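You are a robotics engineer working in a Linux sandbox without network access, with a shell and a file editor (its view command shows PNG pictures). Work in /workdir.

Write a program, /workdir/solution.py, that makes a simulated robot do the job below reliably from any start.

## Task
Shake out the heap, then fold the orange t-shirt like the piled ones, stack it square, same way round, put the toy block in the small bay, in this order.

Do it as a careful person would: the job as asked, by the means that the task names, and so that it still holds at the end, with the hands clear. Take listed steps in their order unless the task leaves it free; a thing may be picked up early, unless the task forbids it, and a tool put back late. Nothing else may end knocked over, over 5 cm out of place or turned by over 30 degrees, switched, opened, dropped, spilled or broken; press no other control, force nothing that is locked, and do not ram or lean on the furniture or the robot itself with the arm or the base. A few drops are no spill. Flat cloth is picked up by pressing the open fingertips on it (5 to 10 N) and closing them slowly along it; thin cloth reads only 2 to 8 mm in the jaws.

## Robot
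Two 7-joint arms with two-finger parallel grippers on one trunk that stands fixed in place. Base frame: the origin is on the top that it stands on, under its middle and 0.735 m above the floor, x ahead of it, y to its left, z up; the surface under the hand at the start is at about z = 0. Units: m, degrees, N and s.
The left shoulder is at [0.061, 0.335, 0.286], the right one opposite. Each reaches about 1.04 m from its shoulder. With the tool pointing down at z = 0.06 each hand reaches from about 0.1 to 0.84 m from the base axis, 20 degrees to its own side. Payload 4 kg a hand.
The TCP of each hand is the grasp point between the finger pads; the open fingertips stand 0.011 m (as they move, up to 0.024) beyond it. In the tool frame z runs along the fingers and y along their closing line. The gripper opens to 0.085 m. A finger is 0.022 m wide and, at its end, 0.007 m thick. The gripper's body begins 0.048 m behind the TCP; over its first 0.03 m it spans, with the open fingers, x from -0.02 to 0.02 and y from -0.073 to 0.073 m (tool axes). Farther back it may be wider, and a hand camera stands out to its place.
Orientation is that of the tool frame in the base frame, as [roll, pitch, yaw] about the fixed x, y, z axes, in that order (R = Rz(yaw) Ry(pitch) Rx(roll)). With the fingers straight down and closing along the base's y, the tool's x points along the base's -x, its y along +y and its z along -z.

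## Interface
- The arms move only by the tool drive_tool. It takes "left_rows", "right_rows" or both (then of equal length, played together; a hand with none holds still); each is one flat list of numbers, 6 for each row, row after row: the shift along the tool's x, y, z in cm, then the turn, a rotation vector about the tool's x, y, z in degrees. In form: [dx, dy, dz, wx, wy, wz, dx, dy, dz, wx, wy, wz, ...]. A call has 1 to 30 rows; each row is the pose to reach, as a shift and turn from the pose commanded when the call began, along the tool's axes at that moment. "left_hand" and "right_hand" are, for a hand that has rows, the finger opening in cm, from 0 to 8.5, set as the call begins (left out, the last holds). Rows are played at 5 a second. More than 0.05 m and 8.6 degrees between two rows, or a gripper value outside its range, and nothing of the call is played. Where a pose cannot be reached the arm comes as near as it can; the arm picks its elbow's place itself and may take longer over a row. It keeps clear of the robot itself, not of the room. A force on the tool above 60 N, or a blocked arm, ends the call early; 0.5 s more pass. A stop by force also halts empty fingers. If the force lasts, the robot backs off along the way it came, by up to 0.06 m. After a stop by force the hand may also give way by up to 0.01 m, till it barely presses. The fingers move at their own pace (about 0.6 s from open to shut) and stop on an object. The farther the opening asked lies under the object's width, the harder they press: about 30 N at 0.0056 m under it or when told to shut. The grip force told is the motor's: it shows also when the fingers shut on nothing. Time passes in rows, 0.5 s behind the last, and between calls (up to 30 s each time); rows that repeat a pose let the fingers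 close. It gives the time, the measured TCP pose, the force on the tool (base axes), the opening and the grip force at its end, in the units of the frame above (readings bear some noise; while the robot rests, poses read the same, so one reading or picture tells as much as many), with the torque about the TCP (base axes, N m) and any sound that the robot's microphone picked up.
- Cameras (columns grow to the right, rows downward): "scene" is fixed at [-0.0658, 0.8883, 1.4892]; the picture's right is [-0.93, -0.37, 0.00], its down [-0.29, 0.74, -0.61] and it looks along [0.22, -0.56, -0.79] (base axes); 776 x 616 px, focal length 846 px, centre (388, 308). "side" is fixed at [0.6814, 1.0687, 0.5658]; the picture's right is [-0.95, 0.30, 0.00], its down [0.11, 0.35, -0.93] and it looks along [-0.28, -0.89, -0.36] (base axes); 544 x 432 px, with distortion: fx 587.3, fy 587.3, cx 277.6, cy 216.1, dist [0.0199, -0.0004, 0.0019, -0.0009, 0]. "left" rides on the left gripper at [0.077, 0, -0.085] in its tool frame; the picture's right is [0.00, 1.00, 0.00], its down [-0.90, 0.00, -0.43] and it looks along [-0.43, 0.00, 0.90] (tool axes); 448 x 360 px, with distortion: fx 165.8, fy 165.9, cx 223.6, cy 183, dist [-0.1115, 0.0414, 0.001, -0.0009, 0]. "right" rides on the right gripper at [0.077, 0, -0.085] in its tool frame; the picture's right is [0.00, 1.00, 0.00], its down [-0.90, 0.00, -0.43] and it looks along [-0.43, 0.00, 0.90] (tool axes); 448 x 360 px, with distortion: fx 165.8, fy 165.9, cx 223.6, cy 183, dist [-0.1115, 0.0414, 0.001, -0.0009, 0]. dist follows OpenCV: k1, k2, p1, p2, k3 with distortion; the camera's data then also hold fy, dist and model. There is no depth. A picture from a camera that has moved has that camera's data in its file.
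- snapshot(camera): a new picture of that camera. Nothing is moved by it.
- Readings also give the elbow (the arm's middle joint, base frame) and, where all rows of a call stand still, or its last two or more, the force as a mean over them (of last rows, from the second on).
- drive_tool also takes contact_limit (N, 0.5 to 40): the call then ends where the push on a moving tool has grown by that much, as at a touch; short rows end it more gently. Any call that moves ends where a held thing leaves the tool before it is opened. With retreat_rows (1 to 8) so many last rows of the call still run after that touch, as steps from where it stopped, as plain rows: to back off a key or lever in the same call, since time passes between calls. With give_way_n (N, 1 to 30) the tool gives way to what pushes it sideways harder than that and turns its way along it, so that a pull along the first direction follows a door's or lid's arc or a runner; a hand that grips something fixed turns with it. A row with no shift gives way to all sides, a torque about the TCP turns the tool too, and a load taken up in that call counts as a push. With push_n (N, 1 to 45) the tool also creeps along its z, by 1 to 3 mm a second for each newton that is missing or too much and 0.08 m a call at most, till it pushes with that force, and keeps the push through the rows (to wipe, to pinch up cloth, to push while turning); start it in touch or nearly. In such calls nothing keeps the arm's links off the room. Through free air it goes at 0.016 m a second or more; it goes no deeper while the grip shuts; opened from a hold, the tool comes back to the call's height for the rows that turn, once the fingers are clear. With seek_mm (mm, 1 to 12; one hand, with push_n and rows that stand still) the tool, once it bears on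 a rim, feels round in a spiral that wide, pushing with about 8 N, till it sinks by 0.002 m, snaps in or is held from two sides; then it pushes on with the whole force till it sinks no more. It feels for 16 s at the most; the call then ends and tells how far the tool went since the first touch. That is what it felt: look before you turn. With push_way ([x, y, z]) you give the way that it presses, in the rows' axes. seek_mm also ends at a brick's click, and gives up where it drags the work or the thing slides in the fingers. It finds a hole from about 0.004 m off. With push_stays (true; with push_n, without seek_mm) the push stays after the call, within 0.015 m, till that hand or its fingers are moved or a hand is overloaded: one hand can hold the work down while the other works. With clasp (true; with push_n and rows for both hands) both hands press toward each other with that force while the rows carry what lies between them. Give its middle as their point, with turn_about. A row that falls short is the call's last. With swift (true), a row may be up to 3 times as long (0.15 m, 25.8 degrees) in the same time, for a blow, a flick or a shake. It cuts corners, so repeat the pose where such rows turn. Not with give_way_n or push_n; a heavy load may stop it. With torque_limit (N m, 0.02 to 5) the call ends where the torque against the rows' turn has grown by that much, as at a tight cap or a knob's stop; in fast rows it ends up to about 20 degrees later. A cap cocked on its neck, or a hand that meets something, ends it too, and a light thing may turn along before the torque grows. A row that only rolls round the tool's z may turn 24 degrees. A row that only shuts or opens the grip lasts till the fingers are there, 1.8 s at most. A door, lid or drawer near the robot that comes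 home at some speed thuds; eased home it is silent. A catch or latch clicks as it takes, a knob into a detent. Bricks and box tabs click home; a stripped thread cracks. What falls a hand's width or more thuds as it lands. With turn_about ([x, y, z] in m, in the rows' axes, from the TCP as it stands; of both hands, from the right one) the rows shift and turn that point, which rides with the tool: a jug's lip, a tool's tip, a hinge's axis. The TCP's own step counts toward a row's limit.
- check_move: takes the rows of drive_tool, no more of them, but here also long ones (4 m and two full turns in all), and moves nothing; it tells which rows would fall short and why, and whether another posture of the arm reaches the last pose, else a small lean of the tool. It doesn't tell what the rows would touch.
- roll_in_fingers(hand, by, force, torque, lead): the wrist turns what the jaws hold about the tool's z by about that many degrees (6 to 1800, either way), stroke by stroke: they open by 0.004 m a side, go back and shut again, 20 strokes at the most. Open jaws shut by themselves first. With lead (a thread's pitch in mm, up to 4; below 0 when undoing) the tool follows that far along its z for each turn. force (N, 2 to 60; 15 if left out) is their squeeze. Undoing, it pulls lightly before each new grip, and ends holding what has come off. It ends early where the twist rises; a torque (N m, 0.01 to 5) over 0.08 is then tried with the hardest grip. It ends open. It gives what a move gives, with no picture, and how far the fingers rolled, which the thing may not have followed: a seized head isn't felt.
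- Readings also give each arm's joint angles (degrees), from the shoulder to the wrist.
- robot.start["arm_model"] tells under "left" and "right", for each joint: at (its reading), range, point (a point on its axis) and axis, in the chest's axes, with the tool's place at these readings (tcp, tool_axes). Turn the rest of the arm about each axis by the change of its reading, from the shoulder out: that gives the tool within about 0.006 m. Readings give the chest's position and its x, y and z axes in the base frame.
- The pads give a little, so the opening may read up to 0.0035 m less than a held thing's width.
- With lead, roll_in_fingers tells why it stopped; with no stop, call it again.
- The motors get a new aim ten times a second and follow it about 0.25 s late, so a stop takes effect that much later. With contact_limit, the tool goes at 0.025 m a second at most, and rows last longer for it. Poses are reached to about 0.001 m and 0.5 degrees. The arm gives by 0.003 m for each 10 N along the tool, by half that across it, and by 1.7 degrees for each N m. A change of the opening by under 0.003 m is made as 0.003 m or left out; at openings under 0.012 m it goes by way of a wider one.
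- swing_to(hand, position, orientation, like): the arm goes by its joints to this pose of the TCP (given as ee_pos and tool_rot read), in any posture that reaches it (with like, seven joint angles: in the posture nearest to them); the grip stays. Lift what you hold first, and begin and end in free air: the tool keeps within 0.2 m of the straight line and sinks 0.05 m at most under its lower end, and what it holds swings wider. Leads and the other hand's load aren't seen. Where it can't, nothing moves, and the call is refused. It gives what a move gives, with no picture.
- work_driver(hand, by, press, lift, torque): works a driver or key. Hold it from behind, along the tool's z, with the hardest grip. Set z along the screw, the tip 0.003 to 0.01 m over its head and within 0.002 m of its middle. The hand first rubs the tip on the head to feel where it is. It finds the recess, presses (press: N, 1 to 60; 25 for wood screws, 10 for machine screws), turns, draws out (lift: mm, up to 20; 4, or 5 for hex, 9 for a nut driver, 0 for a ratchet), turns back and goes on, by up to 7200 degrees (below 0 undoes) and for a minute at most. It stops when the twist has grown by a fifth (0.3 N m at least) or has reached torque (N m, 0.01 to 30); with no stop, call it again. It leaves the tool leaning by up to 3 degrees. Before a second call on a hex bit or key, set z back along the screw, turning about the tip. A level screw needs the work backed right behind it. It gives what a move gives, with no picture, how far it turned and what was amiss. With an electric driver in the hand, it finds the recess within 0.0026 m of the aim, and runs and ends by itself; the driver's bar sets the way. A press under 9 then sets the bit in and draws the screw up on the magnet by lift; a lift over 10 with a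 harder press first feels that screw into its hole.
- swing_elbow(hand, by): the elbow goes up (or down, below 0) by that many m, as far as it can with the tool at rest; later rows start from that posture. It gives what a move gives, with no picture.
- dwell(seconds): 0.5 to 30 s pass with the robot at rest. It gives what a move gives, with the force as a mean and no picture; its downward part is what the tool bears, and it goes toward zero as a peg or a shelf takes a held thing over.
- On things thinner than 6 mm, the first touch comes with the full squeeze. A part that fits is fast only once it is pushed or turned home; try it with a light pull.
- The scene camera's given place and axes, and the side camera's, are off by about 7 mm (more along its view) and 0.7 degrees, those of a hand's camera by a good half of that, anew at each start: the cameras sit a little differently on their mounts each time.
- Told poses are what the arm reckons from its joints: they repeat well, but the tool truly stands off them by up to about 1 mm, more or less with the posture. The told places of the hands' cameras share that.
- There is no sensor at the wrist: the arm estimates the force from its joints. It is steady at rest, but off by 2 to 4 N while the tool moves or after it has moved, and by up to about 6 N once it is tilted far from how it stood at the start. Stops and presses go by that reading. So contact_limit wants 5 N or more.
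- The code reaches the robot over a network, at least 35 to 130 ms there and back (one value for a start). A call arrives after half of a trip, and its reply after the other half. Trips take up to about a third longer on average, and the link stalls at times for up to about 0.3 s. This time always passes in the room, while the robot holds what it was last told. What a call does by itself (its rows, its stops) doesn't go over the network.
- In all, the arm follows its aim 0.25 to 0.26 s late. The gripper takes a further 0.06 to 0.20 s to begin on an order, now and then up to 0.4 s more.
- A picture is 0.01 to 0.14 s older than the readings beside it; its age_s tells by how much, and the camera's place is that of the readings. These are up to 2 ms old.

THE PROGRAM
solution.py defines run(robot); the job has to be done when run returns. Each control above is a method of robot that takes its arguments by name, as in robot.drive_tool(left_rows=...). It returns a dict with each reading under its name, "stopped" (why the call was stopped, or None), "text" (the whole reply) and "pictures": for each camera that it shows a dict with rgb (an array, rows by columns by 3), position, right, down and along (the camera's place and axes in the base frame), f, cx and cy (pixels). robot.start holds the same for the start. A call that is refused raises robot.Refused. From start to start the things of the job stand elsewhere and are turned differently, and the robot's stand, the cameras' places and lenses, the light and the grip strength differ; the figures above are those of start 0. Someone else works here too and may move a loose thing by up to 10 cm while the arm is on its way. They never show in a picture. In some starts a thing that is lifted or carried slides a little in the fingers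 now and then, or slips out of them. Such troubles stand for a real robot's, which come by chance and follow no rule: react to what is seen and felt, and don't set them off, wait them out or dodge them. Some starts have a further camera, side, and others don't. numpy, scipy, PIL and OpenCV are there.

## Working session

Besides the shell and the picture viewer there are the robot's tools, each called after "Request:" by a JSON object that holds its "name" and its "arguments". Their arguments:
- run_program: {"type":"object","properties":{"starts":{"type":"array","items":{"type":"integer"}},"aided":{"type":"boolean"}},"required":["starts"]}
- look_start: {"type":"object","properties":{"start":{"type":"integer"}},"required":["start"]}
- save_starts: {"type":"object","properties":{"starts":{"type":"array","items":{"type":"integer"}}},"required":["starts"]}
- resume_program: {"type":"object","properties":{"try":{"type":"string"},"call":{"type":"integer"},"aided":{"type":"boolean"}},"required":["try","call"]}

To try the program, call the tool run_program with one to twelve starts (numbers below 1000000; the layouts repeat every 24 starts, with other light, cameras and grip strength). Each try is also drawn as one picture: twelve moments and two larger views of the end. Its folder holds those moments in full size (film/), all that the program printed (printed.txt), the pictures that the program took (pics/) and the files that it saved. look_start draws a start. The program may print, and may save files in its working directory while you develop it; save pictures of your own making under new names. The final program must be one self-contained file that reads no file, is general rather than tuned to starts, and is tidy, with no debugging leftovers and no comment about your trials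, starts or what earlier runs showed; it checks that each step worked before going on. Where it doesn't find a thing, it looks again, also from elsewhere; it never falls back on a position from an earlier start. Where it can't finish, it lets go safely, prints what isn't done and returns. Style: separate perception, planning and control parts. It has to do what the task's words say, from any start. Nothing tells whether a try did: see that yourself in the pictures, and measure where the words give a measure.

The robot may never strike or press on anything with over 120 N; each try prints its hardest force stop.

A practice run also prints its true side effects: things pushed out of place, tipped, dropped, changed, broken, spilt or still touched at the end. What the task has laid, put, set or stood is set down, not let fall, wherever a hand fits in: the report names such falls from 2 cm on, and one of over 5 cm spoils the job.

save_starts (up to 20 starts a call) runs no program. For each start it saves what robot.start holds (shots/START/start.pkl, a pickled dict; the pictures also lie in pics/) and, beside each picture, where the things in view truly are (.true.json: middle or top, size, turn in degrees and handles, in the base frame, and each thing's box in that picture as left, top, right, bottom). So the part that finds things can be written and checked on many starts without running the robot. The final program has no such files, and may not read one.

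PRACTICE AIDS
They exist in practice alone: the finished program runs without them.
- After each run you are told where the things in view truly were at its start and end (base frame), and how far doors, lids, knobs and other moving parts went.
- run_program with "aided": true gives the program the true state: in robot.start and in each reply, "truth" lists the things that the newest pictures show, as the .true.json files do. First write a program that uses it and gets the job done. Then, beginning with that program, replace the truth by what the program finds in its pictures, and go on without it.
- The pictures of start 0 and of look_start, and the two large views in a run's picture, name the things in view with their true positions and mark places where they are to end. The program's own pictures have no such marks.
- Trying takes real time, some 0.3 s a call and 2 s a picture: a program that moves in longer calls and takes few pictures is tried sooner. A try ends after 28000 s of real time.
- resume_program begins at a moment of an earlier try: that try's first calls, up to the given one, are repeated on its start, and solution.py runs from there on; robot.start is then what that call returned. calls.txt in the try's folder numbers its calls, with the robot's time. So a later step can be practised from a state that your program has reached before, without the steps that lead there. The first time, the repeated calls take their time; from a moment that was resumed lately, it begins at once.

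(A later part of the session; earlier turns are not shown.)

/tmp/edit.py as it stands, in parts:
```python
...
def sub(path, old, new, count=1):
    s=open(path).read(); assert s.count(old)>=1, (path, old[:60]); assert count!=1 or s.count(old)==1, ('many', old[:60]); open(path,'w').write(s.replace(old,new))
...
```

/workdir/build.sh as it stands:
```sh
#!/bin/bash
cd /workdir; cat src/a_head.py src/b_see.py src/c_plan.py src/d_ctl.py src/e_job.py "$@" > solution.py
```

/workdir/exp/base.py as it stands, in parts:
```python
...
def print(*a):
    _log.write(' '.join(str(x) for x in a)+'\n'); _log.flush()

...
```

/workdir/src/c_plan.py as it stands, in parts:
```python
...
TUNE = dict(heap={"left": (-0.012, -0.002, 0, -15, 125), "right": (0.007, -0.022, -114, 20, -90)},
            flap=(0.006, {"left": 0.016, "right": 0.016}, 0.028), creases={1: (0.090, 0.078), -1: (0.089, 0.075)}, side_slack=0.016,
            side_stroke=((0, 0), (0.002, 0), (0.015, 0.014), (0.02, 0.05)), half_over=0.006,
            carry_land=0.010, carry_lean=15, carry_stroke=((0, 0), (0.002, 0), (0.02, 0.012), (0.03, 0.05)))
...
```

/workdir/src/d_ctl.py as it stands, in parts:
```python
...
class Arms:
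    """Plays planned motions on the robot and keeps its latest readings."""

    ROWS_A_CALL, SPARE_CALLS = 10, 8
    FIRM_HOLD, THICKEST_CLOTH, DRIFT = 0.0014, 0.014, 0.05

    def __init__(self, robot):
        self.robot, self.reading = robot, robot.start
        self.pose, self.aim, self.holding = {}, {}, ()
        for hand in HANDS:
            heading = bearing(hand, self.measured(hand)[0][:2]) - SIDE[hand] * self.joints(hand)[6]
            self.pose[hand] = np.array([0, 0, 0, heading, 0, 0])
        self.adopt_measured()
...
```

Request:
{"name": "run_program", "arguments": {"starts": [4323,4351,4378,4408,4439,4444,4467,4502,4519,4537,4578,4587], "aided": true}}

```text
start 4323: the program ran to its end; ended at 96 s after 42 calls; force stops 0; side effects: none; picture: runs/029_start4323/film.png
truly, at the start (base frame, m): orange t-shirt middle [0.709, 0.169, 0.032], its own corners (two of the hem, then the upper outer ends) [[0.632, 0.151, 0.001], [0.702, 0.171, 0.001], [0.774, 0.08, 0.001], [0.643, 0.235, 0.001]], the middle of its top edge [0.796, 0.16, 0.005], 20% lying open; toy block middle [0.388, 0.463, 0.02], turned -97.0 degrees; small bay top [0.234, -0.313, 0.005], turned -68.0 degrees; folded teal t-shirt middle [0.39, -0.246, 0.036], turned -67.0 degrees; folded blue t-shirt middle [0.403, -0.25, 0.015], turned -69.0 degrees; memory tray middle [0.363, -0.261, 0.009], turned -68.0 degrees; blue towel middle [0.727, -0.267, 0.01], its own corners [[0.596, -0.451, 0.001], [0.817, -0.49, 0.001], [0.802, -0.039, 0.001], [0.628, -0.077, 0.001]], 59% lying open
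truly, at the end (base frame, m): orange t-shirt middle [0.372, 0.133, 0.004], its own corners (two of the hem, then the upper outer ends) [[0.628, 0.22, 0.002], [0.541, -0.083, 0.002], [0.22, -0.057, 0.015], [0.338, 0.376, 0.015]], the middle of its top edge [0.19, 0.179, 0.002], 95% lying open; toy block middle [0.388, 0.463, 0.02], turned -97.0 degrees; small bay top [0.234, -0.313, 0.005], turned -68.0 degrees; folded teal t-shirt middle [0.39, -0.246, 0.036], turned -67.0 degrees; folded blue t-shirt middle [0.403, -0.25, 0.015], turned -69.0 degrees; memory tray middle [0.363, -0.261, 0.009], turned -68.0 degrees
truly, parts that move: brown shipping box left bottom flap turns from 90 (shut) to 0 (open) degrees: 0 at the start, 0 to 0 on the way, 0 at the end; brown shipping box front bottom flap turns from 90 (shut) to 0 (open) degrees: 0 at the start, 0 to 0 on the way, 0 at the end; brown shipping box back bottom flap turns from 90 (shut) to 0 (open) degrees: 0 at the start, 0 to 0 on the way, 0 at the end

start 4351: the program ran to its end; ended at 128 s after 54 calls; force stops 0; side effects: none; picture: runs/029_start4351/film.png
truly, at the start (base frame, m): orange t-shirt middle [0.48, 0.159, 0.032], its own corners (two of the hem, then the upper outer ends) [[0.435, 0.093, 0.001], [0.473, 0.155, 0.001], [0.588, 0.137, 0.001], [0.386, 0.163, 0.001]], the middle of its top edge [0.55, 0.211, 0.005], 21% lying open; toy block middle [0.02, 0.149, 0.02], turned -25.0 degrees; small bay top [0.453, -0.422, 0.005], turned -41.0 degrees; folded teal t-shirt middle [0.563, -0.292, 0.036], turned -40.0 degrees; folded blue t-shirt middle [0.576, -0.285, 0.015], turned -43.0 degrees; memory tray middle [0.545, -0.318, 0.009], turned -41.0 degrees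; packet of rubber bands middle [0.615, 0.275, 0.03], turned -45.0 degrees; packet of paper clips middle [0.532, 0.352, 0.021], turned -42.0 degrees; packet of labels middle [0.452, 0.426, 0.025], turned -48.0 degrees; packet of price tags middle [0.689, 0.189, 0.025], turned -48.0 degrees; blue towel middle [0.773, -0.099, 0.01], its own corners [[0.811, -0.322, 0.001], [0.995, -0.193, 0.001], [0.665, 0.116, 0.001], [0.569, -0.035, 0.001]], 59% lying open
truly, at the end (base frame, m): orange t-shirt middle [0.342, 0.076, 0.007], its own corners (two of the hem, then the upper outer ends) [[0.379, 0.315, 0.002], [0.592, 0.09, 0.002], [0.448, -0.111, 0.005], [0.145, 0.194, 0.019]], the middle of its top edge [0.359, 0.062, 0.01], 69% lying open; toy block middle [0.02, 0.149, 0.02], turned -25.0 degrees; small bay top [0.453, -0.422, 0.005], turned -41.0 degrees; folded teal t-shirt middle [0.563, -0.292, 0.036], turned -40.0 degrees

start 4378: the program ran to its end; ended at 111 s after 48 calls; force stops 0; side effects: none; picture: runs/029_start4378/film.png
truly, at the start (base frame, m): orange t-shirt middle [0.681, 0.275, 0.032], its own corners (two of the hem, then the upper outer ends) [[0.603, 0.288, 0.001], [0.675, 0.28, 0.001], [0.708, 0.169, 0.001], [0.644, 0.362, 0.001]], the middle of its top edge [0.758, 0.235, 0.005], 21% lying open; toy block middle [0.363, 0.556, 0.02], turned -99.0 degrees; small bay top [0.21, -0.212, 0.005], turned -89.0 degrees; folded teal t-shirt middle [0.38, -0.205, 0.036], turned -87.0 degrees; folded blue t-shirt middle [0.391, -0.211, 0.015], turned -90.0 degrees; memory tray middle [0.349, -0.209, 0.009], turned -89.0 degrees
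truly, at the end (base frame, m): orange t-shirt middle [0.383, 0.172, 0.004], its own corners (two of the hem, then the upper outer ends) [[0.331, 0.41, 0.002], [0.603, 0.323, 0.008], [0.558, -0.002, 0.016], [0.146, 0.173, 0.003]], the middle of its top edge [0.314, -0.003, 0.002], 94% lying open; toy block middle [0.363, 0.556, 0.02], turned -99.0 degrees; small bay top [0.21, -0.212, 0.005], turned -89.0 degrees
truly, parts that move: brown shipping box left bottom flap turns from 90 (shut) to 0 (open) degrees: 0 at the start, 0 to 0 on the way, 0 at the end; brown shipping box front bottom flap turns from 90 (shut) to 0 (open) degrees: 0 at the start, 0 to 0 on the way, 0 at the end; brown shipping box back bottom flap turns from 90 (shut) to 0 (open) degrees: 0 at the start, 0 to 0 on the way, 0 at the end

start 4408: the program ran to its end; ended at 99 s after 40 calls; force stops 0; side effects: none; picture: runs/029_start4408/film.png
truly, at the start (base frame, m): orange t-shirt middle [0.645, 0.215, 0.032], its own corners (two of the hem, then the upper outer ends) [[0.565, 0.215, 0.001], [0.638, 0.219, 0.001], [0.688, 0.114, 0.001], [0.594, 0.295, 0.001]], the middle of its top edge [0.727, 0.188, 0.005], 20% lying open; toy block middle [0.373, 0.562, 0.02], turned -97.0 degrees; small bay top [0.223, -0.242, 0.005], turned -73.0 degrees; folded teal t-shirt middle [0.384, -0.187, 0.036], turned -71.0 degrees; folded blue t-shirt middle [0.397, -0.188, 0.015], turned -74.0 degrees; memory tray middle [0.355, -0.2, 0.009], turned -73.0 degrees
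truly, at the end (base frame, m): orange t-shirt middle [0.358, 0.237, 0.004], its own corners (two of the hem, then the upper outer ends) [[0.432, 0.495, 0.004], [0.629, 0.253, 0.006], [0.419, -0.01, 0.012], [0.149, 0.36, 0.006]], the middle of its top edge [0.217, 0.122, 0.002], 95% lying open; toy block middle [0.373, 0.562, 0.02], turned -97.0 degrees; small bay top [0.223, -0.242, 0.005], turned -73.0 degrees

start 4439: the program ran to its end; ended at 79 s after 35 calls; force stops 0; side effects: none; picture: runs/029_start4439/film.png
truly, at the start (base frame, m): orange t-shirt middle [0.597, 0.271, 0.032], its own corners (two of the hem, then the upper outer ends) [[0.518, 0.274, 0.001], [0.59, 0.275, 0.001], [0.637, 0.168, 0.001], [0.549, 0.353, 0.001]], the middle of its top edge [0.678, 0.241, 0.005], 21% lying open; toy block middle [0.302, 0.579, 0.02], turned -81.0 degrees; small bay top [0.173, -0.102, 0.005], turned -98.0 degrees; folded teal t-shirt middle [0.342, -0.122, 0.036], turned -97.0 degrees; folded blue t-shirt middle [0.351, -0.137, 0.015], turned -99.0 degrees; memory tray middle [0.311, -0.121, 0.009], turned -98.0 degrees
truly, at the end (base frame, m): orange t-shirt middle [0.35, 0.301, 0.004], its own corners (two of the hem, then the upper outer ends) [[0.43, 0.554, 0.009], [0.621, 0.307, 0.005], [0.418, 0.079, 0.019], [0.138, 0.426, 0.005]], the middle of its top edge [0.206, 0.193, 0.002], 94% lying open; toy block middle [0.302, 0.579, 0.02], turned -81.0 degrees; small bay top [0.173, -0.102, 0.005], turned -98.0 degrees
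truly, parts that move: brown shipping box left wall turns from 90 (shut) to 0 (open) degrees: 2 at the start, 2 to 2 on the way, 2 at the end; brown shipping box left bottom flap turns from 90 (shut) to 0 (open) degrees: 0 at the start, 0 to 0 on the way, 0 at the end; brown shipping box front bottom flap turns from 90 (shut) to 0 (open) degrees: 0 at the start, 0 to 0 on the way, 0 at the end; brown shipping box back wall turns from 90 (shut) to 0 (open) degrees: 178 at the start, 178 to 178 on the way, 178 at the end; brown shipping box back bottom flap turns from 90 (shut) to 0 (open) degrees: 0 at the start, 0 to 0 on the way, 0 at the end

start 4444: the program ran to its end; ended at 110 s after 46 calls; force stops 0; side effects: none; picture: runs/029_start4444/film.png
truly, at the start (base frame, m): orange t-shirt middle [0.723, 0.197, 0.032], its own corners (two of the hem, then the upper outer ends) [[0.643, 0.199, 0.001], [0.716, 0.201, 0.001], [0.763, 0.094, 0.001], [0.675, 0.278, 0.001]], the middle of its top edge [0.804, 0.167, 0.005], 21% lying open; toy block middle [0.382, 0.432, 0.02], turned -116.0 degrees; small bay top [0.252, -0.299, 0.005], turned -76.0 degrees; folded teal t-shirt middle [0.417, -0.256, 0.036], turned -75.0 degrees; folded blue t-shirt middle [0.43, -0.254, 0.015], turned -78.0 degrees; memory tray middle [0.387, -0.266, 0.009], turned -76.0 degrees
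truly, at the end (base frame, m): orange t-shirt middle [0.359, 0.185, 0.004], its own corners (two of the hem, then the upper outer ends) [[0.48, 0.425, 0.009], [0.627, 0.151, 0.009], [0.384, -0.06, 0.015], [0.171, 0.341, 0.013]], the middle of its top edge [0.201, 0.099, 0.002], 93% lying open; toy block middle [0.382, 0.432, 0.02], turned -116.0 degrees; small bay top [0.252, -0.299, 0.005], turned -76.0 degrees

start 4467: the program ran to its end; ended at 92 s after 40 calls; force stops 0; side effects: none; picture: runs/029_start4467/film.png
truly, at the start (base frame, m): orange t-shirt middle [0.709, 0.169, 0.032], its own corners (two of the hem, then the upper outer ends) [[0.632, 0.151, 0.001], [0.702, 0.171, 0.001], [0.774, 0.08, 0.001], [0.643, 0.235, 0.001]], the middle of its top edge [0.796, 0.16, 0.005], 20% lying open; toy block middle [0.388, 0.463, 0.02], turned -97.0 degrees; small bay top [0.234, -0.313, 0.005], turned -68.0 degrees; folded teal t-shirt middle [0.39, -0.246, 0.036], turned -67.0 degrees; folded blue t-shirt middle [0.403, -0.25, 0.015], turned -69.0 degrees; memory tray middle [0.363, -0.261, 0.009], turned -68.0 degrees
truly, at the end (base frame, m): orange t-shirt middle [0.385, 0.141, 0.003], its own corners (two of the hem, then the upper outer ends) [[0.635, 0.239, 0.003], [0.567, -0.063, 0.012], [0.227, -0.062, 0.01], [0.333, 0.397, 0.009]], the middle of its top edge [0.194, 0.18, 0.002], 97% lying open; toy block middle [0.388, 0.463, 0.02], turned -97.0 degrees; folded teal t-shirt middle [0.39, -0.246, 0.036], turned -67.0 degrees; folded blue t-shirt middle [0.403, -0.25, 0.015], turned -69.0 degrees; memory tray middle [0.363, -0.261, 0.009], turned -68.0 degrees

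start 4502: the program ran to its end; ended at 104 s after 44 calls; force stops 0; side effects: none; picture: runs/029_start4502/film.png
truly, at the start (base frame, m): orange t-shirt middle [0.651, 0.115, 0.032], its own corners (two of the hem, then the upper outer ends) [[0.577, 0.087, 0.001], [0.644, 0.116, 0.001], [0.728, 0.035, 0.001], [0.576, 0.172, 0.001]], the middle of its top edge [0.738, 0.118, 0.005], 21% lying open; toy block middle [0.313, 0.389, 0.02], turned -116.0 degrees; small bay top [0.208, -0.293, 0.005], turned -103.0 degrees; folded teal t-shirt middle [0.375, -0.329, 0.036], turned -102.0 degrees; folded blue t-shirt middle [0.382, -0.342, 0.015], turned -105.0 degrees; memory tray middle [0.344, -0.325, 0.009], turned -103.0 degrees
truly, at the end (base frame, m): orange t-shirt middle [0.356, 0.077, 0.004], its own corners (two of the hem, then the upper outer ends) [[0.433, 0.301, 0.002], [0.624, 0.096, 0.004], [0.421, -0.157, 0.018], [0.146, 0.192, 0.013]], the middle of its top edge [0.21, -0.047, 0.002], 96% lying open; toy block middle [0.313, 0.389, 0.02], turned -116.0 degrees; small bay top [0.208, -0.293, 0.005], turned -103.0 degrees

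start 4519: the program ran to its end; ended at 116 s after 49 calls; force stops 0; side effects: none; picture: runs/029_start4519/film.png
truly, at the start (base frame, m): orange t-shirt middle [0.48, 0.159, 0.032], its own corners (two of the hem, then the upper outer ends) [[0.435, 0.093, 0.001], [0.473, 0.155, 0.001], [0.588, 0.137, 0.001], [0.386, 0.163, 0.001]], the middle of its top edge [0.55, 0.211, 0.005], 21% lying open; toy block middle [0.02, 0.149, 0.02], turned -25.0 degrees; small bay top [0.453, -0.422, 0.005], turned -41.0 degrees; folded teal t-shirt middle [0.563, -0.292, 0.036], turned -40.0 degrees; packet of rubber bands middle [0.615, 0.275, 0.03], turned -45.0 degrees; packet of paper clips middle [0.532, 0.352, 0.021], turned -42.0 degrees; folded blue t-shirt middle [0.576, -0.285, 0.015], turned -43.0 degrees; memory tray middle [0.545, -0.318, 0.009], turned -41.0 degrees; packet of labels middle [0.452, 0.426, 0.025], turned -48.0 degrees; packet of price tags middle [0.689, 0.189, 0.025], turned -48.0 degrees
truly, at the end (base frame, m): orange t-shirt middle [0.303, 0.013, 0.004], its own corners (two of the hem, then the upper outer ends) [[0.273, 0.281, 0.006], [0.531, 0.129, 0.002], [0.458, -0.188, 0.012], [0.068, 0.037, 0.003]], the middle of its top edge [0.227, -0.148, 0.002], 94% lying open; toy block middle [0.02, 0.149, 0.02], turned -25.0 degrees; small bay top [0.453, -0.422, 0.005], turned -41.0 degrees; folded teal t-shirt middle [0.563, -0.292, 0.036], turned -40.0 degrees; packet of price tags middle [0.689, 0.189, 0.025], turned -48.0 degrees
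truly, parts that move: brown shipping box left bottom flap turns from 90 (shut) to 0 (open) degrees: 0 at the start, 0 to 0 on the way, 0 at the end; brown shipping box front bottom flap turns from 90 (shut) to 0 (open) degrees: 0 at the start, 0 to 0 on the way, 0 at the end

start 4537: the program ran to its end; ended at 103 s after 45 calls; force stops 0; side effects: none; picture: runs/029_start4537/film.png
truly, at the start (base frame, m): orange t-shirt middle [0.698, 0.218, 0.032], its own corners (two of the hem, then the upper outer ends) [[0.62, 0.207, 0.001], [0.691, 0.221, 0.001], [0.755, 0.123, 0.001], [0.638, 0.29, 0.001]], the middle of its top edge [0.784, 0.201, 0.005], 20% lying open; toy block middle [0.369, 0.419, 0.02], turned -85.0 degrees; small bay top [0.234, -0.377, 0.005], turned -78.0 degrees; folded teal t-shirt middle [0.399, -0.337, 0.036], turned -76.0 degrees; folded blue t-shirt middle [0.413, -0.336, 0.015], turned -79.0 degrees; memory tray middle [0.37, -0.347, 0.009], turned -78.0 degrees
truly, at the end (base frame, m): orange t-shirt middle [0.358, 0.092, 0.004], its own corners (two of the hem, then the upper outer ends) [[0.492, 0.324, 0.002], [0.629, 0.044, 0.003], [0.368, -0.157, 0.01], [0.171, 0.26, 0.012]], the middle of its top edge [0.195, 0.014, 0.002], 94% lying open; toy block middle [0.369, 0.419, 0.02], turned -85.0 degrees; small bay top [0.234, -0.377, 0.005], turned -78.0 degrees

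start 4578: the program ran to its end; ended at 110 s after 47 calls; force stops 0; side effects: none; picture: runs/029_start4578/film.png
truly, at the start (base frame, m): orange t-shirt middle [0.71, 0.113, 0.032], its own corners (two of the hem, then the upper outer ends) [[0.632, 0.125, 0.001], [0.704, 0.117, 0.001], [0.737, 0.005, 0.001], [0.673, 0.199, 0.001]], the middle of its top edge [0.787, 0.072, 0.005], 20% lying open; toy block middle [0.35, 0.317, 0.02], turned -79.0 degrees; small bay top [0.279, -0.304, 0.005], turned -102.0 degrees; folded teal t-shirt middle [0.446, -0.336, 0.036], turned -101.0 degrees; memory tray middle [0.415, -0.333, 0.009], turned -102.0 degrees; folded blue t-shirt middle [0.454, -0.35, 0.015], turned -104.0 degrees
truly, at the end (base frame, m): orange t-shirt middle [0.389, 0.063, 0.005], its own corners (two of the hem, then the upper outer ends) [[0.465, 0.315, 0.003], [0.653, 0.082, 0.006], [0.465, -0.156, 0.013], [0.186, 0.185, 0.015]], the middle of its top edge [0.249, -0.051, 0.002], 91% lying open; toy block middle [0.35, 0.317, 0.02], turned -79.0 degrees; small bay top [0.279, -0.304, 0.005], turned -102.0 degrees

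start 4587: the program ran to its end; ended at 111 s after 47 calls; force stops 0; side effects: none; picture: runs/029_start4587/film.png
truly, at the start (base frame, m): orange t-shirt middle [0.709, 0.169, 0.032], its own corners (two of the hem, then the upper outer ends) [[0.632, 0.151, 0.001], [0.702, 0.171, 0.001], [0.774, 0.08, 0.001], [0.643, 0.235, 0.001]], the middle of its top edge [0.796, 0.16, 0.005], 20% lying open; toy block middle [0.388, 0.463, 0.02], turned -97.0 degrees; small bay top [0.234, -0.313, 0.005], turned -68.0 degrees; folded teal t-shirt middle [0.39, -0.246, 0.036], turned -67.0 degrees; folded blue t-shirt middle [0.403, -0.25, 0.015], turned -69.0 degrees; memory tray middle [0.363, -0.261, 0.009], turned -68.0 degrees
truly, at the end (base frame, m): orange t-shirt middle [0.401, 0.161, 0.004], its own corners (two of the hem, then the upper outer ends) [[0.396, 0.405, 0.002], [0.652, 0.265, 0.01], [0.541, -0.033, 0.012], [0.151, 0.204, 0.014]], the middle of its top edge [0.305, 0.006, 0.002], 94% lying open; toy block middle [0.388, 0.463, 0.02], turned -97.0 degrees; small bay top [0.234, -0.313, 0.005], turned -68.0 degrees
```

```bash
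cd /workdir; python -m tools.pinches 029; grep -n "SETBACK\|CRASH\|leant" runs/029_start*/log.txt | cut -c1-160; grep -c BALK runs/029_start*/log.txt | grep -v ":0"; python -m tools.flapsort 029 2>/dev/null | sed -E 's/ +/ /g; s/fz.*len/len/'; cp out/a.png out/b.png; python -m tools.flapsbig 029
```

```text
029 4323 3 len 0.282 L 2.2 R 4.1 | True len 0.411 twist -0
029 4351 7 len 0.276 L 1.3 1.6 R 1.9 | False len 0.299 twist 1
029 4378 10 len 0.282 L 2.0 R 2.4 | True len 0.405 twist 1
029 4408 16 len 0.281 L 2.5 R 3.6 | True len 0.404 twist 3
029 4439 23 len 0.278 L 2.4 R 2.7 | True len 0.401 twist -2
029 4444 4 len 0.274 L 1.9 R 3.1 | True len 0.395 twist -0
029 4467 3 len 0.279 L 2.5 R 1.9 | True len 0.411 twist 0
029 4502 14 len 0.275 L 2.4 R 2.4 | True len 0.406 twist 1
029 4519 7 len 0.270 L 2.4 R 2.0 | True len 0.397 twist 0
029 4537 1 len 0.277 L 2.4 R 3.6 | True len 0.400 twist 0
029 4578 18 len 0.269 L 2.5 R 3.1 | True len 0.395 twist -1
029 4587 3 len 0.278 L 1.9 R 2.9 | True len 0.402 twist 1
runs/029_start4351/log.txt:184:SETBACK spread stopped in row 5 (left hand): the held thing left the tool; the commanded pose is now the measured one
029 4323 grip [-191. 123.] [-184. -97.] w [0.0022, 0.0041] len 0.282 b [399. 415. 418. 401.]
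029 4351 grip [-201. 119.] [-185. -100.] w [0.0013, 0.0019] len 0.276 b [291. 290. 305. 298.]
029 4378 grip [-201. 120.] [-190. -100.] w [0.002, 0.0024] len 0.282 b [389. 413. 411. 393.]
029 4408 grip [-203. 118.] [-191. -101.] w [0.0025, 0.0036] len 0.281 b [397. 410. 412. 394.]
029 4439 grip [-217. 122.] [-180. -96.] w [0.0024, 0.0027] len 0.278 b [396. 407. 408. 394.]
029 4444 grip [-204. 122.] [-184. -97.] w [0.0019, 0.0031] len 0.274 b [385. 398. 409. 390.]
029 4467 grip [-200. 127.] [-176. -91.] w [0.0025, 0.0019] len 0.279 b [403. 417. 424. 401.]
029 4502 grip [-201. 123.] [-187. -97.] w [0.0024, 0.0024] len 0.275 b [390. 408. 413. 391.]
029 4519 grip [-177. 120.] [-163. -100.] w [0.0024, 0.002] len 0.27 b [395. 407. 409. 397.]
029 4537 grip [-205. 122.] [-191. -97.] w [0.0024, 0.0036] len 0.277 b [389. 408. 416. 400.]
029 4578 grip [-192. 120.] [-183. -100.] w [0.0025, 0.0031] len 0.269 b [387. 399. 411. 392.]
029 4587 grip [-203. 116.] [-188. -104.] w [0.0019, 0.0029] len 0.278 b [392. 408. 410. 401.]
```

View /workdir/out/a.png

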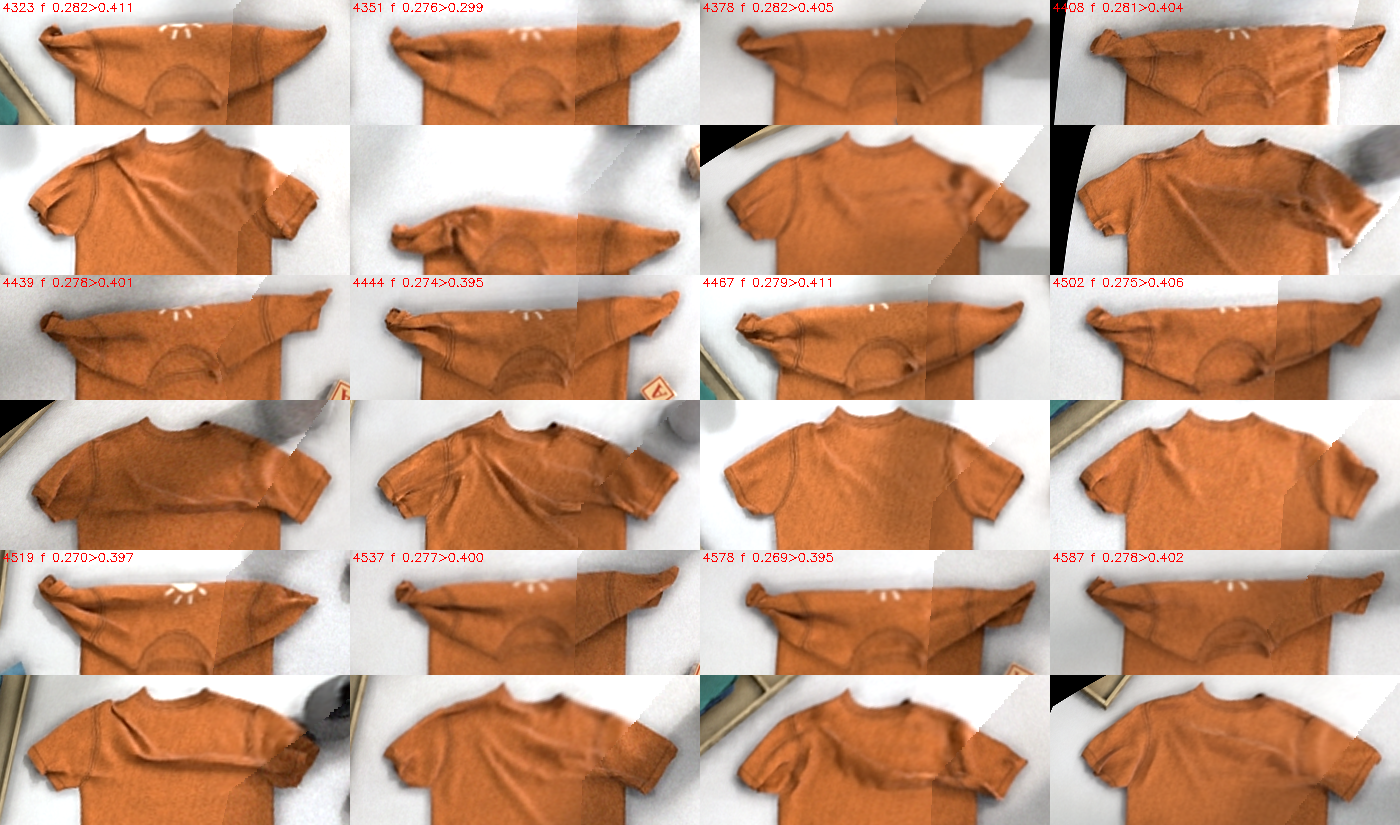

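```bash
cd /workdir && cat > /tmp/e.py <<'EOF'
exec(open('/tmp/edit.py').read())
P,C='src/c_plan.py','src/d_ctl.py'
sub(P,'flap=(0.006, {"left": 0.016, "right": 0.016}, 0.028),','flap=(0.005, {"left": 0.009, "right": 0.009}, 0.028),')
sub(C,'= 0.0014, 0.014, 0.05','= 0.00175, 0.014, 0.05')
EOF
python /tmp/e.py && cat > exp/vary30.py <<'EOF'

def VARY(k):
    global DEEPER
    DEEPER, TUNE['flap'][1]['right'] = [(0, 0.009), (-0.001, 0.013)][k % 2]
_oc = open_collar
def open_collar(*a):
    choices = _oc(*a)
    for beats in choices:
        for b in beats[3:5]: b.ways['right'] = b.ways['right']._replace(z=b.ways['right'].z - DEEPER)
    return choices
EOF
./build.sh exp/dbg.py exp/vary30.py && python -m tools.mock2 7 2>&1 | tail -1; python -c "print([4608+24*k+l for k,l in enumerate([7,7,3,16,23,10,0,6,9,13,19,22])])"
```

```text
7 ['laid [0.55  0.223] 36.0 pile true [ 0.563 -0.292] 50.0 '] heap:1 side:11 side:9 s5:2 [] t=199 25s
[4615, 4639, 4659, 4696, 4727, 4738, 4752, 4782, 4809, 4837, 4867, 4894]
```

Request:
{"name": "run_program", "arguments": {"starts": [4615,4639,4659,4696,4727,4738,4752,4782,4809,4837,4867,4894], "aided": true}}

```text
start 4615: the program ran to its end; ended at 293 s after 139 calls; force stops 0; side effects: none; picture: runs/030_start4615/film.png
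truly, at the start (base frame, m): orange t-shirt middle [0.48, 0.159, 0.032], its own corners (two of the hem, then the upper outer ends) [[0.435, 0.093, 0.001], [0.473, 0.155, 0.001], [0.588, 0.137, 0.001], [0.386, 0.163, 0.001]], the middle of its top edge [0.55, 0.211, 0.005], 21% lying open; toy block middle [0.02, 0.149, 0.02], turned -25.0 degrees; small bay top [0.453, -0.422, 0.005], turned -41.0 degrees; packet of rubber bands middle [0.615, 0.275, 0.03], turned -45.0 degrees; packet of paper clips middle [0.532, 0.352, 0.021], turned -42.0 degrees; packet of price tags middle [0.689, 0.189, 0.025], turned -48.0 degrees; packet of labels middle [0.452, 0.426, 0.025], turned -48.0 degrees; folded teal t-shirt middle [0.563, -0.292, 0.036], turned -40.0 degrees; folded blue t-shirt middle [0.576, -0.285, 0.015], turned -43.0 degrees; memory tray middle [0.545, -0.318, 0.009], turned -41.0 degrees; packet of drawing pins middle [0.771, 0.113, 0.021], turned -42.0 degrees
truly, at the end (base frame, m): orange t-shirt middle [0.557, -0.292, 0.059], its own corners (two of the hem, then the upper outer ends) [[0.572, -0.187, 0.06], [0.662, -0.255, 0.052], [0.578, -0.214, 0.058], [0.62, -0.276, 0.061]], the middle of its top edge [0.616, -0.205, 0.048], 27% lying open; toy block middle [0.46, -0.416, 0.025], turned -131.0 degrees; small bay top [0.453, -0.422, 0.005], turned -41.0 degrees; folded teal t-shirt middle [0.563, -0.292, 0.036], turned -40.0 degrees; memory tray middle [0.545, -0.318, 0.009], turned -41.0 degrees; folded blue t-shirt middle [0.576, -0.285, 0.015], turned -43.0 degrees; brown shipping box back bottom flap middle [0.284, -0.622, -0.123], turned to 0.0 degrees (shut 90.0, open 0.0); brown shipping box left bottom flap middle [0.142, -0.474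, -0.126], turned to 0.0 degrees (shut 90.0, open 0.0); brown shipping box front bottom flap middle [0.164, -0.502, -0.133], turned to 0.0 degrees (shut 90.0, open 0.0)
truly, parts that move: brown shipping box left bottom flap turns from 90 (shut) to 0 (open) degrees: 0 at the start, 0 to 0 on the way, 0 at the end; brown shipping box front bottom flap turns from 90 (shut) to 0 (open) degrees: 0 at the start, 0 to 0 on the way, 0 at the end; brown shipping box back bottom flap turns from 90 (shut) to 0 (open) degrees: 0 at the start, 0 to 0 on the way, 0 at the end
The shirt is folded and stacked, and the block is in the small bay.

start 4639: the program ran to its end; ended at 290 s after 150 calls; force stops 0; side effects: none; picture: runs/030_start4639/film.png
truly, at the start (base frame, m): orange t-shirt middle [0.48, 0.159, 0.032], its own corners (two of the hem, then the upper outer ends) [[0.435, 0.093, 0.001], [0.473, 0.155, 0.001], [0.588, 0.137, 0.001], [0.386, 0.163, 0.001]], the middle of its top edge [0.55, 0.211, 0.005], 21% lying open; toy block middle [0.02, 0.149, 0.02], turned -25.0 degrees; small bay top [0.453, -0.422, 0.005], turned -41.0 degrees; packet of rubber bands middle [0.615, 0.275, 0.03], turned -45.0 degrees; packet of paper clips middle [0.532, 0.352, 0.021], turned -42.0 degrees; packet of labels middle [0.452, 0.426, 0.025], turned -48.0 degrees; packet of price tags middle [0.689, 0.189, 0.025], turned -48.0 degrees; folded teal t-shirt middle [0.563, -0.292, 0.036], turned -40.0 degrees; packet of drawing pins middle [0.771, 0.113, 0.021], turned -42.0 degrees; folded blue t-shirt middle [0.576, -0.285, 0.015], turned -43.0 degrees
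truly, at the end (base frame, m): orange t-shirt middle [0.554, -0.299, 0.06], its own corners (two of the hem, then the upper outer ends) [[0.59, -0.194, 0.056], [0.654, -0.237, 0.054], [0.541, -0.3, 0.052], [0.603, -0.325, 0.061]], the middle of its top edge [0.619, -0.216, 0.053], 26% lying open; toy block middle [0.457, -0.424, 0.025], turned -131.0 degrees; small bay top [0.453, -0.422, 0.005], turned -41.0 degrees; folded teal t-shirt middle [0.563, -0.292, 0.036], turned -40.0 degrees; memory tray middle [0.545, -0.318, 0.009], turned -41.0 degrees; folded blue t-shirt middle [0.576, -0.285, 0.015], turned -43.0 degrees
The shirt is folded and stacked, and the block is in the small bay.

start 4659: the program ran to its end; ended at 225 s after 118 calls; force stops 0; side effects: none; picture: runs/030_start4659/film.png
truly, at the start (base frame, m): orange t-shirt middle [0.709, 0.169, 0.032], its own corners (two of the hem, then the upper outer ends) [[0.632, 0.151, 0.001], [0.702, 0.171, 0.001], [0.774, 0.08, 0.001], [0.643, 0.235, 0.001]], the middle of its top edge [0.796, 0.16, 0.005], 20% lying open; toy block middle [0.388, 0.463, 0.02], turned -97.0 degrees; small bay top [0.234, -0.313, 0.005], turned -68.0 degrees; folded teal t-shirt middle [0.39, -0.246, 0.036], turned -67.0 degrees; folded blue t-shirt middle [0.403, -0.25, 0.015], turned -69.0 degrees; memory tray middle [0.363, -0.261, 0.009], turned -68.0 degrees; blue towel middle [0.727, -0.267, 0.01], its own corners [[0.596, -0.451, 0.001], [0.817, -0.49, 0.001], [0.802, -0.039, 0.001], [0.628, -0.077, 0.001]], 59% lying open
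truly, at the end (base frame, m): orange t-shirt middle [0.389, -0.245, 0.061], its own corners (two of the hem, then the upper outer ends) [[0.446, -0.2, 0.055], [0.475, -0.246, 0.058], [0.415, -0.187, 0.061], [0.446, -0.28, 0.071]], the middle of its top edge [0.489, -0.208, 0.048], 26% lying open; toy block middle [0.237, -0.313, 0.025], turned -157.0 degrees; small bay top [0.234, -0.313, 0.005], turned -68.0 degrees; folded teal t-shirt middle [0.39, -0.246, 0.036], turned -67.0 degrees; memory tray middle [0.363, -0.261, 0.009], turned -68.0 degrees; folded blue t-shirt middle [0.403, -0.25, 0.015], turned -69.0 degrees
The shirt is folded and stacked, and the block is in the small bay.

start 4696: the program ran to its end; ended at 256 s after 122 calls; force stops 0; side effects: none; picture: runs/030_start4696/film.png
truly, at the start (base frame, m): orange t-shirt middle [0.645, 0.215, 0.032], its own corners (two of the hem, then the upper outer ends) [[0.565, 0.215, 0.001], [0.638, 0.219, 0.001], [0.688, 0.114, 0.001], [0.594, 0.295, 0.001]], the middle of its top edge [0.727, 0.188, 0.005], 20% lying open; toy block middle [0.373, 0.562, 0.02], turned -97.0 degrees; small bay top [0.223, -0.242, 0.005], turned -73.0 degrees; folded teal t-shirt middle [0.384, -0.187, 0.036], turned -71.0 degrees; folded blue t-shirt middle [0.397, -0.188, 0.015], turned -74.0 degrees; memory tray middle [0.355, -0.2, 0.009], turned -73.0 degrees
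truly, at the end (base frame, m): orange t-shirt middle [0.377, -0.197, 0.061], its own corners (two of the hem, then the upper outer ends) [[0.433, -0.168, 0.055], [0.482, -0.212, 0.058], [0.41, -0.171, 0.056], [0.412, -0.249, 0.073]], the middle of its top edge [0.477, -0.173, 0.048], 26% lying open; toy block middle [0.228, -0.242, 0.025], turned -162.0 degrees; small bay top [0.223, -0.242, 0.005], turned -73.0 degrees; folded teal t-shirt middle [0.384, -0.187, 0.036], turned -71.0 degrees; memory tray middle [0.355, -0.2, 0.009], turned -73.0 degrees; folded blue t-shirt middle [0.397, -0.188, 0.015], turned -74.0 degrees; brown shipping box front bottom flap middle [0.011, -0.021, -0.133], turned to 0.0 degrees (shut 90.0, open 0.0)
truly, parts that move: brown shipping box front bottom flap turns from 90 (shut) to 0 (open) degrees: 0 at the start, 0 to 0 on the way, 0 at the end
The shirt is folded and stacked, and the block is in the small bay.

start 4727: the program ran to its end; ended at 359 s after 171 calls; force stops 0; side effects: none; picture: runs/030_start4727/film.png
truly, at the start (base frame, m): orange t-shirt middle [0.597, 0.271, 0.032], its own corners (two of the hem, then the upper outer ends) [[0.518, 0.274, 0.001], [0.59, 0.275, 0.001], [0.637, 0.168, 0.001], [0.549, 0.353, 0.001]], the middle of its top edge [0.678, 0.241, 0.005], 21% lying open; toy block middle [0.302, 0.579, 0.02], turned -81.0 degrees; small bay top [0.173, -0.102, 0.005], turned -98.0 degrees; folded teal t-shirt middle [0.342, -0.122, 0.036], turned -97.0 degrees; folded blue t-shirt middle [0.351, -0.137, 0.015], turned -99.0 degrees; memory tray middle [0.311, -0.121, 0.009], turned -98.0 degrees
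truly, at the end (base frame, m): orange t-shirt middle [0.333, -0.127, 0.062], its own corners (two of the hem, then the upper outer ends) [[0.407, -0.125, 0.061], [0.408, -0.184, 0.052], [0.342, -0.124, 0.051], [0.363, -0.138, 0.065]], the middle of its top edge [0.438, -0.144, 0.048], 25% lying open; toy block middle [0.177, -0.107, 0.025], turned 173.0 degrees; small bay top [0.172, -0.105, 0.005], turned -98.0 degrees; folded teal t-shirt middle [0.341, -0.124, 0.036], turned -96.0 degrees; memory tray middle [0.31, -0.123, 0.009], turned -98.0 degrees; folded blue t-shirt middle [0.351, -0.139, 0.015], turned -99.0 degrees
The shirt is folded and stacked, and the block is in the small bay.

start 4738: the program ran to its end; ended at 254 s after 127 calls; force stops 0; side effects: none; picture: runs/030_start4738/film.png
truly, at the start (base frame, m): orange t-shirt middle [0.681, 0.275, 0.032], its own corners (two of the hem, then the upper outer ends) [[0.603, 0.288, 0.001], [0.675, 0.28, 0.001], [0.708, 0.169, 0.001], [0.644, 0.362, 0.001]], the middle of its top edge [0.758, 0.235, 0.005], 21% lying open; toy block middle [0.363, 0.556, 0.02], turned -99.0 degrees; small bay top [0.21, -0.212, 0.005], turned -89.0 degrees; folded teal t-shirt middle [0.38, -0.205, 0.036], turned -87.0 degrees; folded blue t-shirt middle [0.391, -0.211, 0.015], turned -90.0 degrees; memory tray middle [0.349, -0.209, 0.009], turned -89.0 degrees
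truly, at the end (base frame, m): orange t-shirt middle [0.371, -0.206, 0.06], its own corners (two of the hem, then the upper outer ends) [[0.461, -0.18, 0.056], [0.477, -0.266, 0.057], [0.364, -0.207, 0.051], [0.414, -0.259, 0.063]], the middle of its top edge [0.478, -0.203, 0.048], 26% lying open; toy block middle [0.212, -0.211, 0.025], turned -179.0 degrees; small bay top [0.21, -0.212, 0.005], turned -89.0 degrees; folded teal t-shirt middle [0.38, -0.205, 0.036], turned -87.0 degrees; memory tray middle [0.349, -0.209, 0.009], turned -89.0 degrees; folded blue t-shirt middle [0.391, -0.211, 0.015], turned -90.0 degrees
The shirt is folded and stacked, and the block is in the small bay.

start 4752: the program ran to its end; ended at 373 s after 179 calls; force stops 0; side effects: none; picture: runs/030_start4752/film.png
truly, at the start (base frame, m): orange t-shirt middle [0.646, -0.04, 0.032], its own corners (two of the hem, then the upper outer ends) [[0.567, -0.034, 0.001], [0.64, -0.036, 0.001], [0.682, -0.145, 0.001], [0.602, 0.043, 0.001]], the middle of its top edge [0.726, -0.074, 0.005], 21% lying open; toy block middle [0.347, 0.271, 0.02], turned -72.0 degrees; small bay top [0.247, -0.442, 0.005], turned -83.0 degrees; folded teal t-shirt middle [0.415, -0.418, 0.036], turned -82.0 degrees; folded blue t-shirt middle [0.429, -0.42, 0.015], turned -85.0 degrees; memory tray middle [0.385, -0.425, 0.009], turned -83.0 degrees; blue towel middle [0.727, -0.417, 0.01], its own corners [[0.596, -0.601, 0.001], [0.817, -0.64, 0.001], [0.802, -0.189, 0.001], [0.628, -0.227, 0.001]], 59% lying open
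truly, at the end (base frame, m): orange t-shirt middle [0.41, -0.414, 0.061], its own corners (two of the hem, then the upper outer ends) [[0.495, -0.373, 0.054], [0.521, -0.44, 0.057], [0.413, -0.41, 0.051], [0.452, -0.468, 0.068]], the middle of its top edge [0.507, -0.396, 0.05], 25% lying open; toy block middle [0.25, -0.443, 0.025], turned 97.0 degrees; small bay top [0.247, -0.442, 0.005], turned -83.0 degrees; folded teal t-shirt middle [0.415, -0.418, 0.036], turned -82.0 degrees; memory tray middle [0.385, -0.425, 0.009], turned -83.0 degrees; folded blue t-shirt middle [0.429, -0.42, 0.015], turned -85.0 degrees
The shirt is folded and stacked, and the block is in the small bay.

start 4782: the program ran to its end; ended at 257 s after 127 calls; force stops 0; side effects: none; picture: runs/030_start4782/film.png
truly, at the start (base frame, m): orange t-shirt middle [0.631, -0.012, 0.032], its own corners (two of the hem, then the upper outer ends) [[0.552, -0.016, 0.001], [0.624, -0.008, 0.001], [0.681, -0.11, 0.001], [0.576, 0.065, 0.001]], the middle of its top edge [0.715, -0.034, 0.005], 20% lying open; toy block middle [0.385, 0.291, 0.02], turned -67.0 degrees; small bay top [0.257, -0.448, 0.005], turned -92.0 degrees; folded teal t-shirt middle [0.427, -0.45, 0.036], turned -91.0 degrees; folded blue t-shirt middle [0.437, -0.459, 0.015], turned -93.0 degrees; memory tray middle [0.396, -0.452, 0.009], turned -92.0 degrees; blue towel middle [0.727, -0.417, 0.01], its own corners [[0.596, -0.601, 0.001], [0.817, -0.64, 0.001], [0.802, -0.189, 0.001], [0.628, -0.227, 0.001]], 59% lying open
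truly, at the end (base frame, m): orange t-shirt middle [0.423, -0.446, 0.06], its own corners (two of the hem, then the upper outer ends) [[0.507, -0.414, 0.063], [0.523, -0.509, 0.057], [0.461, -0.441, 0.055], [0.454, -0.487, 0.058]], the middle of its top edge [0.524, -0.443, 0.048], 26% lying open; toy block middle [0.26, -0.453, 0.025], turned -2.0 degrees; small bay top [0.257, -0.448, 0.005], turned -92.0 degrees; folded teal t-shirt middle [0.427, -0.45, 0.036], turned -91.0 degrees; memory tray middle [0.396, -0.452, 0.009], turned -92.0 degrees; folded blue t-shirt middle [0.437, -0.459, 0.015], turned -93.0 degrees; brown shipping box back bottom flap middle [0.011, -0.441, -0.123], turned to 0.0 degrees (shut 90.0, open 0.0)
truly, parts that move: brown shipping box left bottom flap turns from 90 (shut) to 0 (open) degrees: 0 at the start, 0 to 0 on the way, 0 at the end; brown shipping box front bottom flap turns from 90 (shut) to 0 (open) degrees: 0 at the start, 0 to 0 on the way, 0 at the end; brown shipping box back bottom flap turns from 90 (shut) to 0 (open) degrees: 0 at the start, 0 to 0 on the way, 0 at the end
The shirt is folded and stacked, and the block is in the small bay.

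start 4809: the program ran to its end; ended at 294 s after 141 calls; force stops 0; side effects: none; picture: runs/030_start4809/film.png
truly, at the start (base frame, m): orange t-shirt middle [0.666, 0.212, 0.032], its own corners (two of the hem, then the upper outer ends) [[0.592, 0.184, 0.001], [0.659, 0.213, 0.001], [0.743, 0.132, 0.001], [0.591, 0.269, 0.001]], the middle of its top edge [0.753, 0.215, 0.005], 20% lying open; toy block middle [0.356, 0.425, 0.02], turned -79.0 degrees; small bay top [0.244, -0.36, 0.005], turned -91.0 degrees; folded teal t-shirt middle [0.414, -0.36, 0.036], turned -90.0 degrees; folded blue t-shirt middle [0.424, -0.369, 0.015], turned -93.0 degrees; memory tray middle [0.383, -0.363, 0.009], turned -91.0 degrees; blue towel middle [0.727, -0.267, 0.01], its own corners [[0.596, -0.451, 0.001], [0.817, -0.49, 0.001], [0.802, -0.039, 0.001], [0.628, -0.077, 0.001]], 59% lying open
truly, at the end (base frame, m): orange t-shirt middle [0.406, -0.367, 0.059], its own corners (two of the hem, then the upper outer ends) [[0.49, -0.328, 0.056], [0.492, -0.427, 0.051], [0.479, -0.37, 0.051], [0.446, -0.394, 0.058]], the middle of its top edge [0.52, -0.36, 0.048], 31% lying open; toy block middle [0.246, -0.363, 0.025], turned 89.0 degrees; small bay top [0.244, -0.36, 0.005], turned -91.0 degrees; folded teal t-shirt middle [0.414, -0.36, 0.036], turned -90.0 degrees; memory tray middle [0.383, -0.363, 0.009], turned -91.0 degrees; folded blue t-shirt middle [0.424, -0.369, 0.015], turned -93.0 degrees
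The shirt is folded and stacked, and the block is in the small bay.

start 4837: the program ran to its end; ended at 266 s after 129 calls; force stops 0; side effects: none; picture: runs/030_start4837/film.png
truly, at the start (base frame, m): orange t-shirt middle [0.646, -0.011, 0.032], its own corners (two of the hem, then the upper outer ends) [[0.568, 0.003, 0.001], [0.64, -0.006, 0.001], [0.672, -0.118, 0.001], [0.61, 0.077, 0.001]], the middle of its top edge [0.723, -0.051, 0.005], 20% lying open; toy block middle [0.389, 0.256, 0.02], turned -108.0 degrees; small bay top [0.238, -0.431, 0.005], turned -108.0 degrees; folded teal t-shirt middle [0.401, -0.48, 0.036], turned -107.0 degrees; folded blue t-shirt middle [0.407, -0.49, 0.015], turned -109.0 degrees; memory tray middle [0.37, -0.473, 0.009], turned -108.0 degrees; blue towel middle [0.727, -0.467, 0.01], its own corners [[0.596, -0.651, 0.001], [0.817, -0.69, 0.001], [0.802, -0.239, 0.001], [0.628, -0.277, 0.001]], 59% lying open
truly, at the end (base frame, m): orange t-shirt middle [0.395, -0.47, 0.062], its own corners (two of the hem, then the upper outer ends) [[0.483, -0.495, 0.062], [0.475, -0.559, 0.053], [0.389, -0.456, 0.062], [0.424, -0.528, 0.07]], the middle of its top edge [0.498, -0.498, 0.055], 26% lying open; toy block middle [0.234, -0.432, 0.025], turned 72.0 degrees; small bay top [0.238, -0.431, 0.005], turned -108.0 degrees; folded teal t-shirt middle [0.401, -0.48, 0.036], turned -107.0 degrees; memory tray middle [0.37, -0.473, 0.009], turned -108.0 degrees; folded blue t-shirt middle [0.407, -0.49, 0.015], turned -109.0 degrees
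The shirt is folded and stacked, and the block is in the small bay.

start 4867: the program ran to its end; ended at 267 s after 132 calls; force stops 0; side effects: none; picture: runs/030_start4867/film.png
truly, at the start (base frame, m): orange t-shirt middle [0.62, 0.02, 0.032], its own corners (two of the hem, then the upper outer ends) [[0.541, 0.017, 0.001], [0.613, 0.024, 0.001], [0.668, -0.079, 0.001], [0.566, 0.098, 0.001]], the middle of its top edge [0.704, -0.004, 0.005], 21% lying open; toy block middle [0.312, 0.286, 0.02], turned -95.0 degrees; small bay top [0.191, -0.437, 0.005], turned -85.0 degrees; folded teal t-shirt middle [0.36, -0.419, 0.036], turned -84.0 degrees; folded blue t-shirt middle [0.374, -0.422, 0.015], turned -86.0 degrees; memory tray middle [0.329, -0.425, 0.009], turned -85.0 degrees; blue towel middle [0.677, -0.417, 0.01], its own corners [[0.546, -0.601, 0.001], [0.767, -0.64, 0.001], [0.752, -0.189, 0.001], [0.578, -0.227, 0.001]], 59% lying open; packet of drawing pins middle [0.825, -0.266, 0.021], turned -87.0 degrees; packet of price tags middle [0.821, -0.153, 0.025], turned -93.0 degrees
truly, at the end (base frame, m): orange t-shirt middle [0.348, -0.424, 0.059], its own corners (two of the hem, then the upper outer ends) [[0.441, -0.366, 0.053], [0.451, -0.474, 0.055], [0.379, -0.396, 0.052], [0.378, -0.474, 0.067]], the middle of its top edge [0.457, -0.417, 0.048], 28% lying open; toy block middle [0.194, -0.438, 0.025], turned -85.0 degrees; small bay top [0.191, -0.437, 0.005], turned -85.0 degrees; folded teal t-shirt middle [0.36, -0.419, 0.036], turned -84.0 degrees; memory tray middle [0.329, -0.425, 0.009], turned -85.0 degrees; folded blue t-shirt middle [0.374, -0.422, 0.015], turned -86.0 degrees
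The shirt is folded and stacked, and the block is in the small bay.

start 4894: the program ran to its end; ended at 264 s after 128 calls; force stops 0; side effects: none; picture: runs/030_start4894/film.png
truly, at the start (base frame, m): orange t-shirt middle [0.68, -0.056, 0.032], its own corners (two of the hem, then the upper outer ends) [[0.601, -0.06, 0.001], [0.673, -0.052, 0.001], [0.729, -0.154, 0.001], [0.625, 0.021, 0.001]], the middle of its top edge [0.764, -0.078, 0.005], 20% lying open; toy block middle [0.38, 0.27, 0.02], turned -108.0 degrees; small bay top [0.245, -0.483, 0.005], turned -80.0 degrees; folded teal t-shirt middle [0.412, -0.45, 0.036], turned -79.0 degrees; folded blue t-shirt middle [0.426, -0.449, 0.015], turned -81.0 degrees; memory tray middle [0.382, -0.459, 0.009], turned -80.0 degrees
truly, at the end (base frame, m): orange t-shirt middle [0.404, -0.443, 0.06], its own corners (two of the hem, then the upper outer ends) [[0.488, -0.426, 0.058], [0.503, -0.467, 0.053], [0.398, -0.487, 0.059], [0.455, -0.474, 0.072]], the middle of its top edge [0.51, -0.416, 0.05], 27% lying open; toy block middle [0.247, -0.482, 0.025], turned 10.0 degrees; small bay top [0.245, -0.483, 0.005], turned -80.0 degrees; folded teal t-shirt middle [0.412, -0.45, 0.036], turned -79.0 degrees; memory tray middle [0.382, -0.459, 0.009], turned -80.0 degrees; folded blue t-shirt middle [0.426, -0.449, 0.015], turned -81.0 degrees
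The shirt is folded and stacked, and the block is in the small bay.
```

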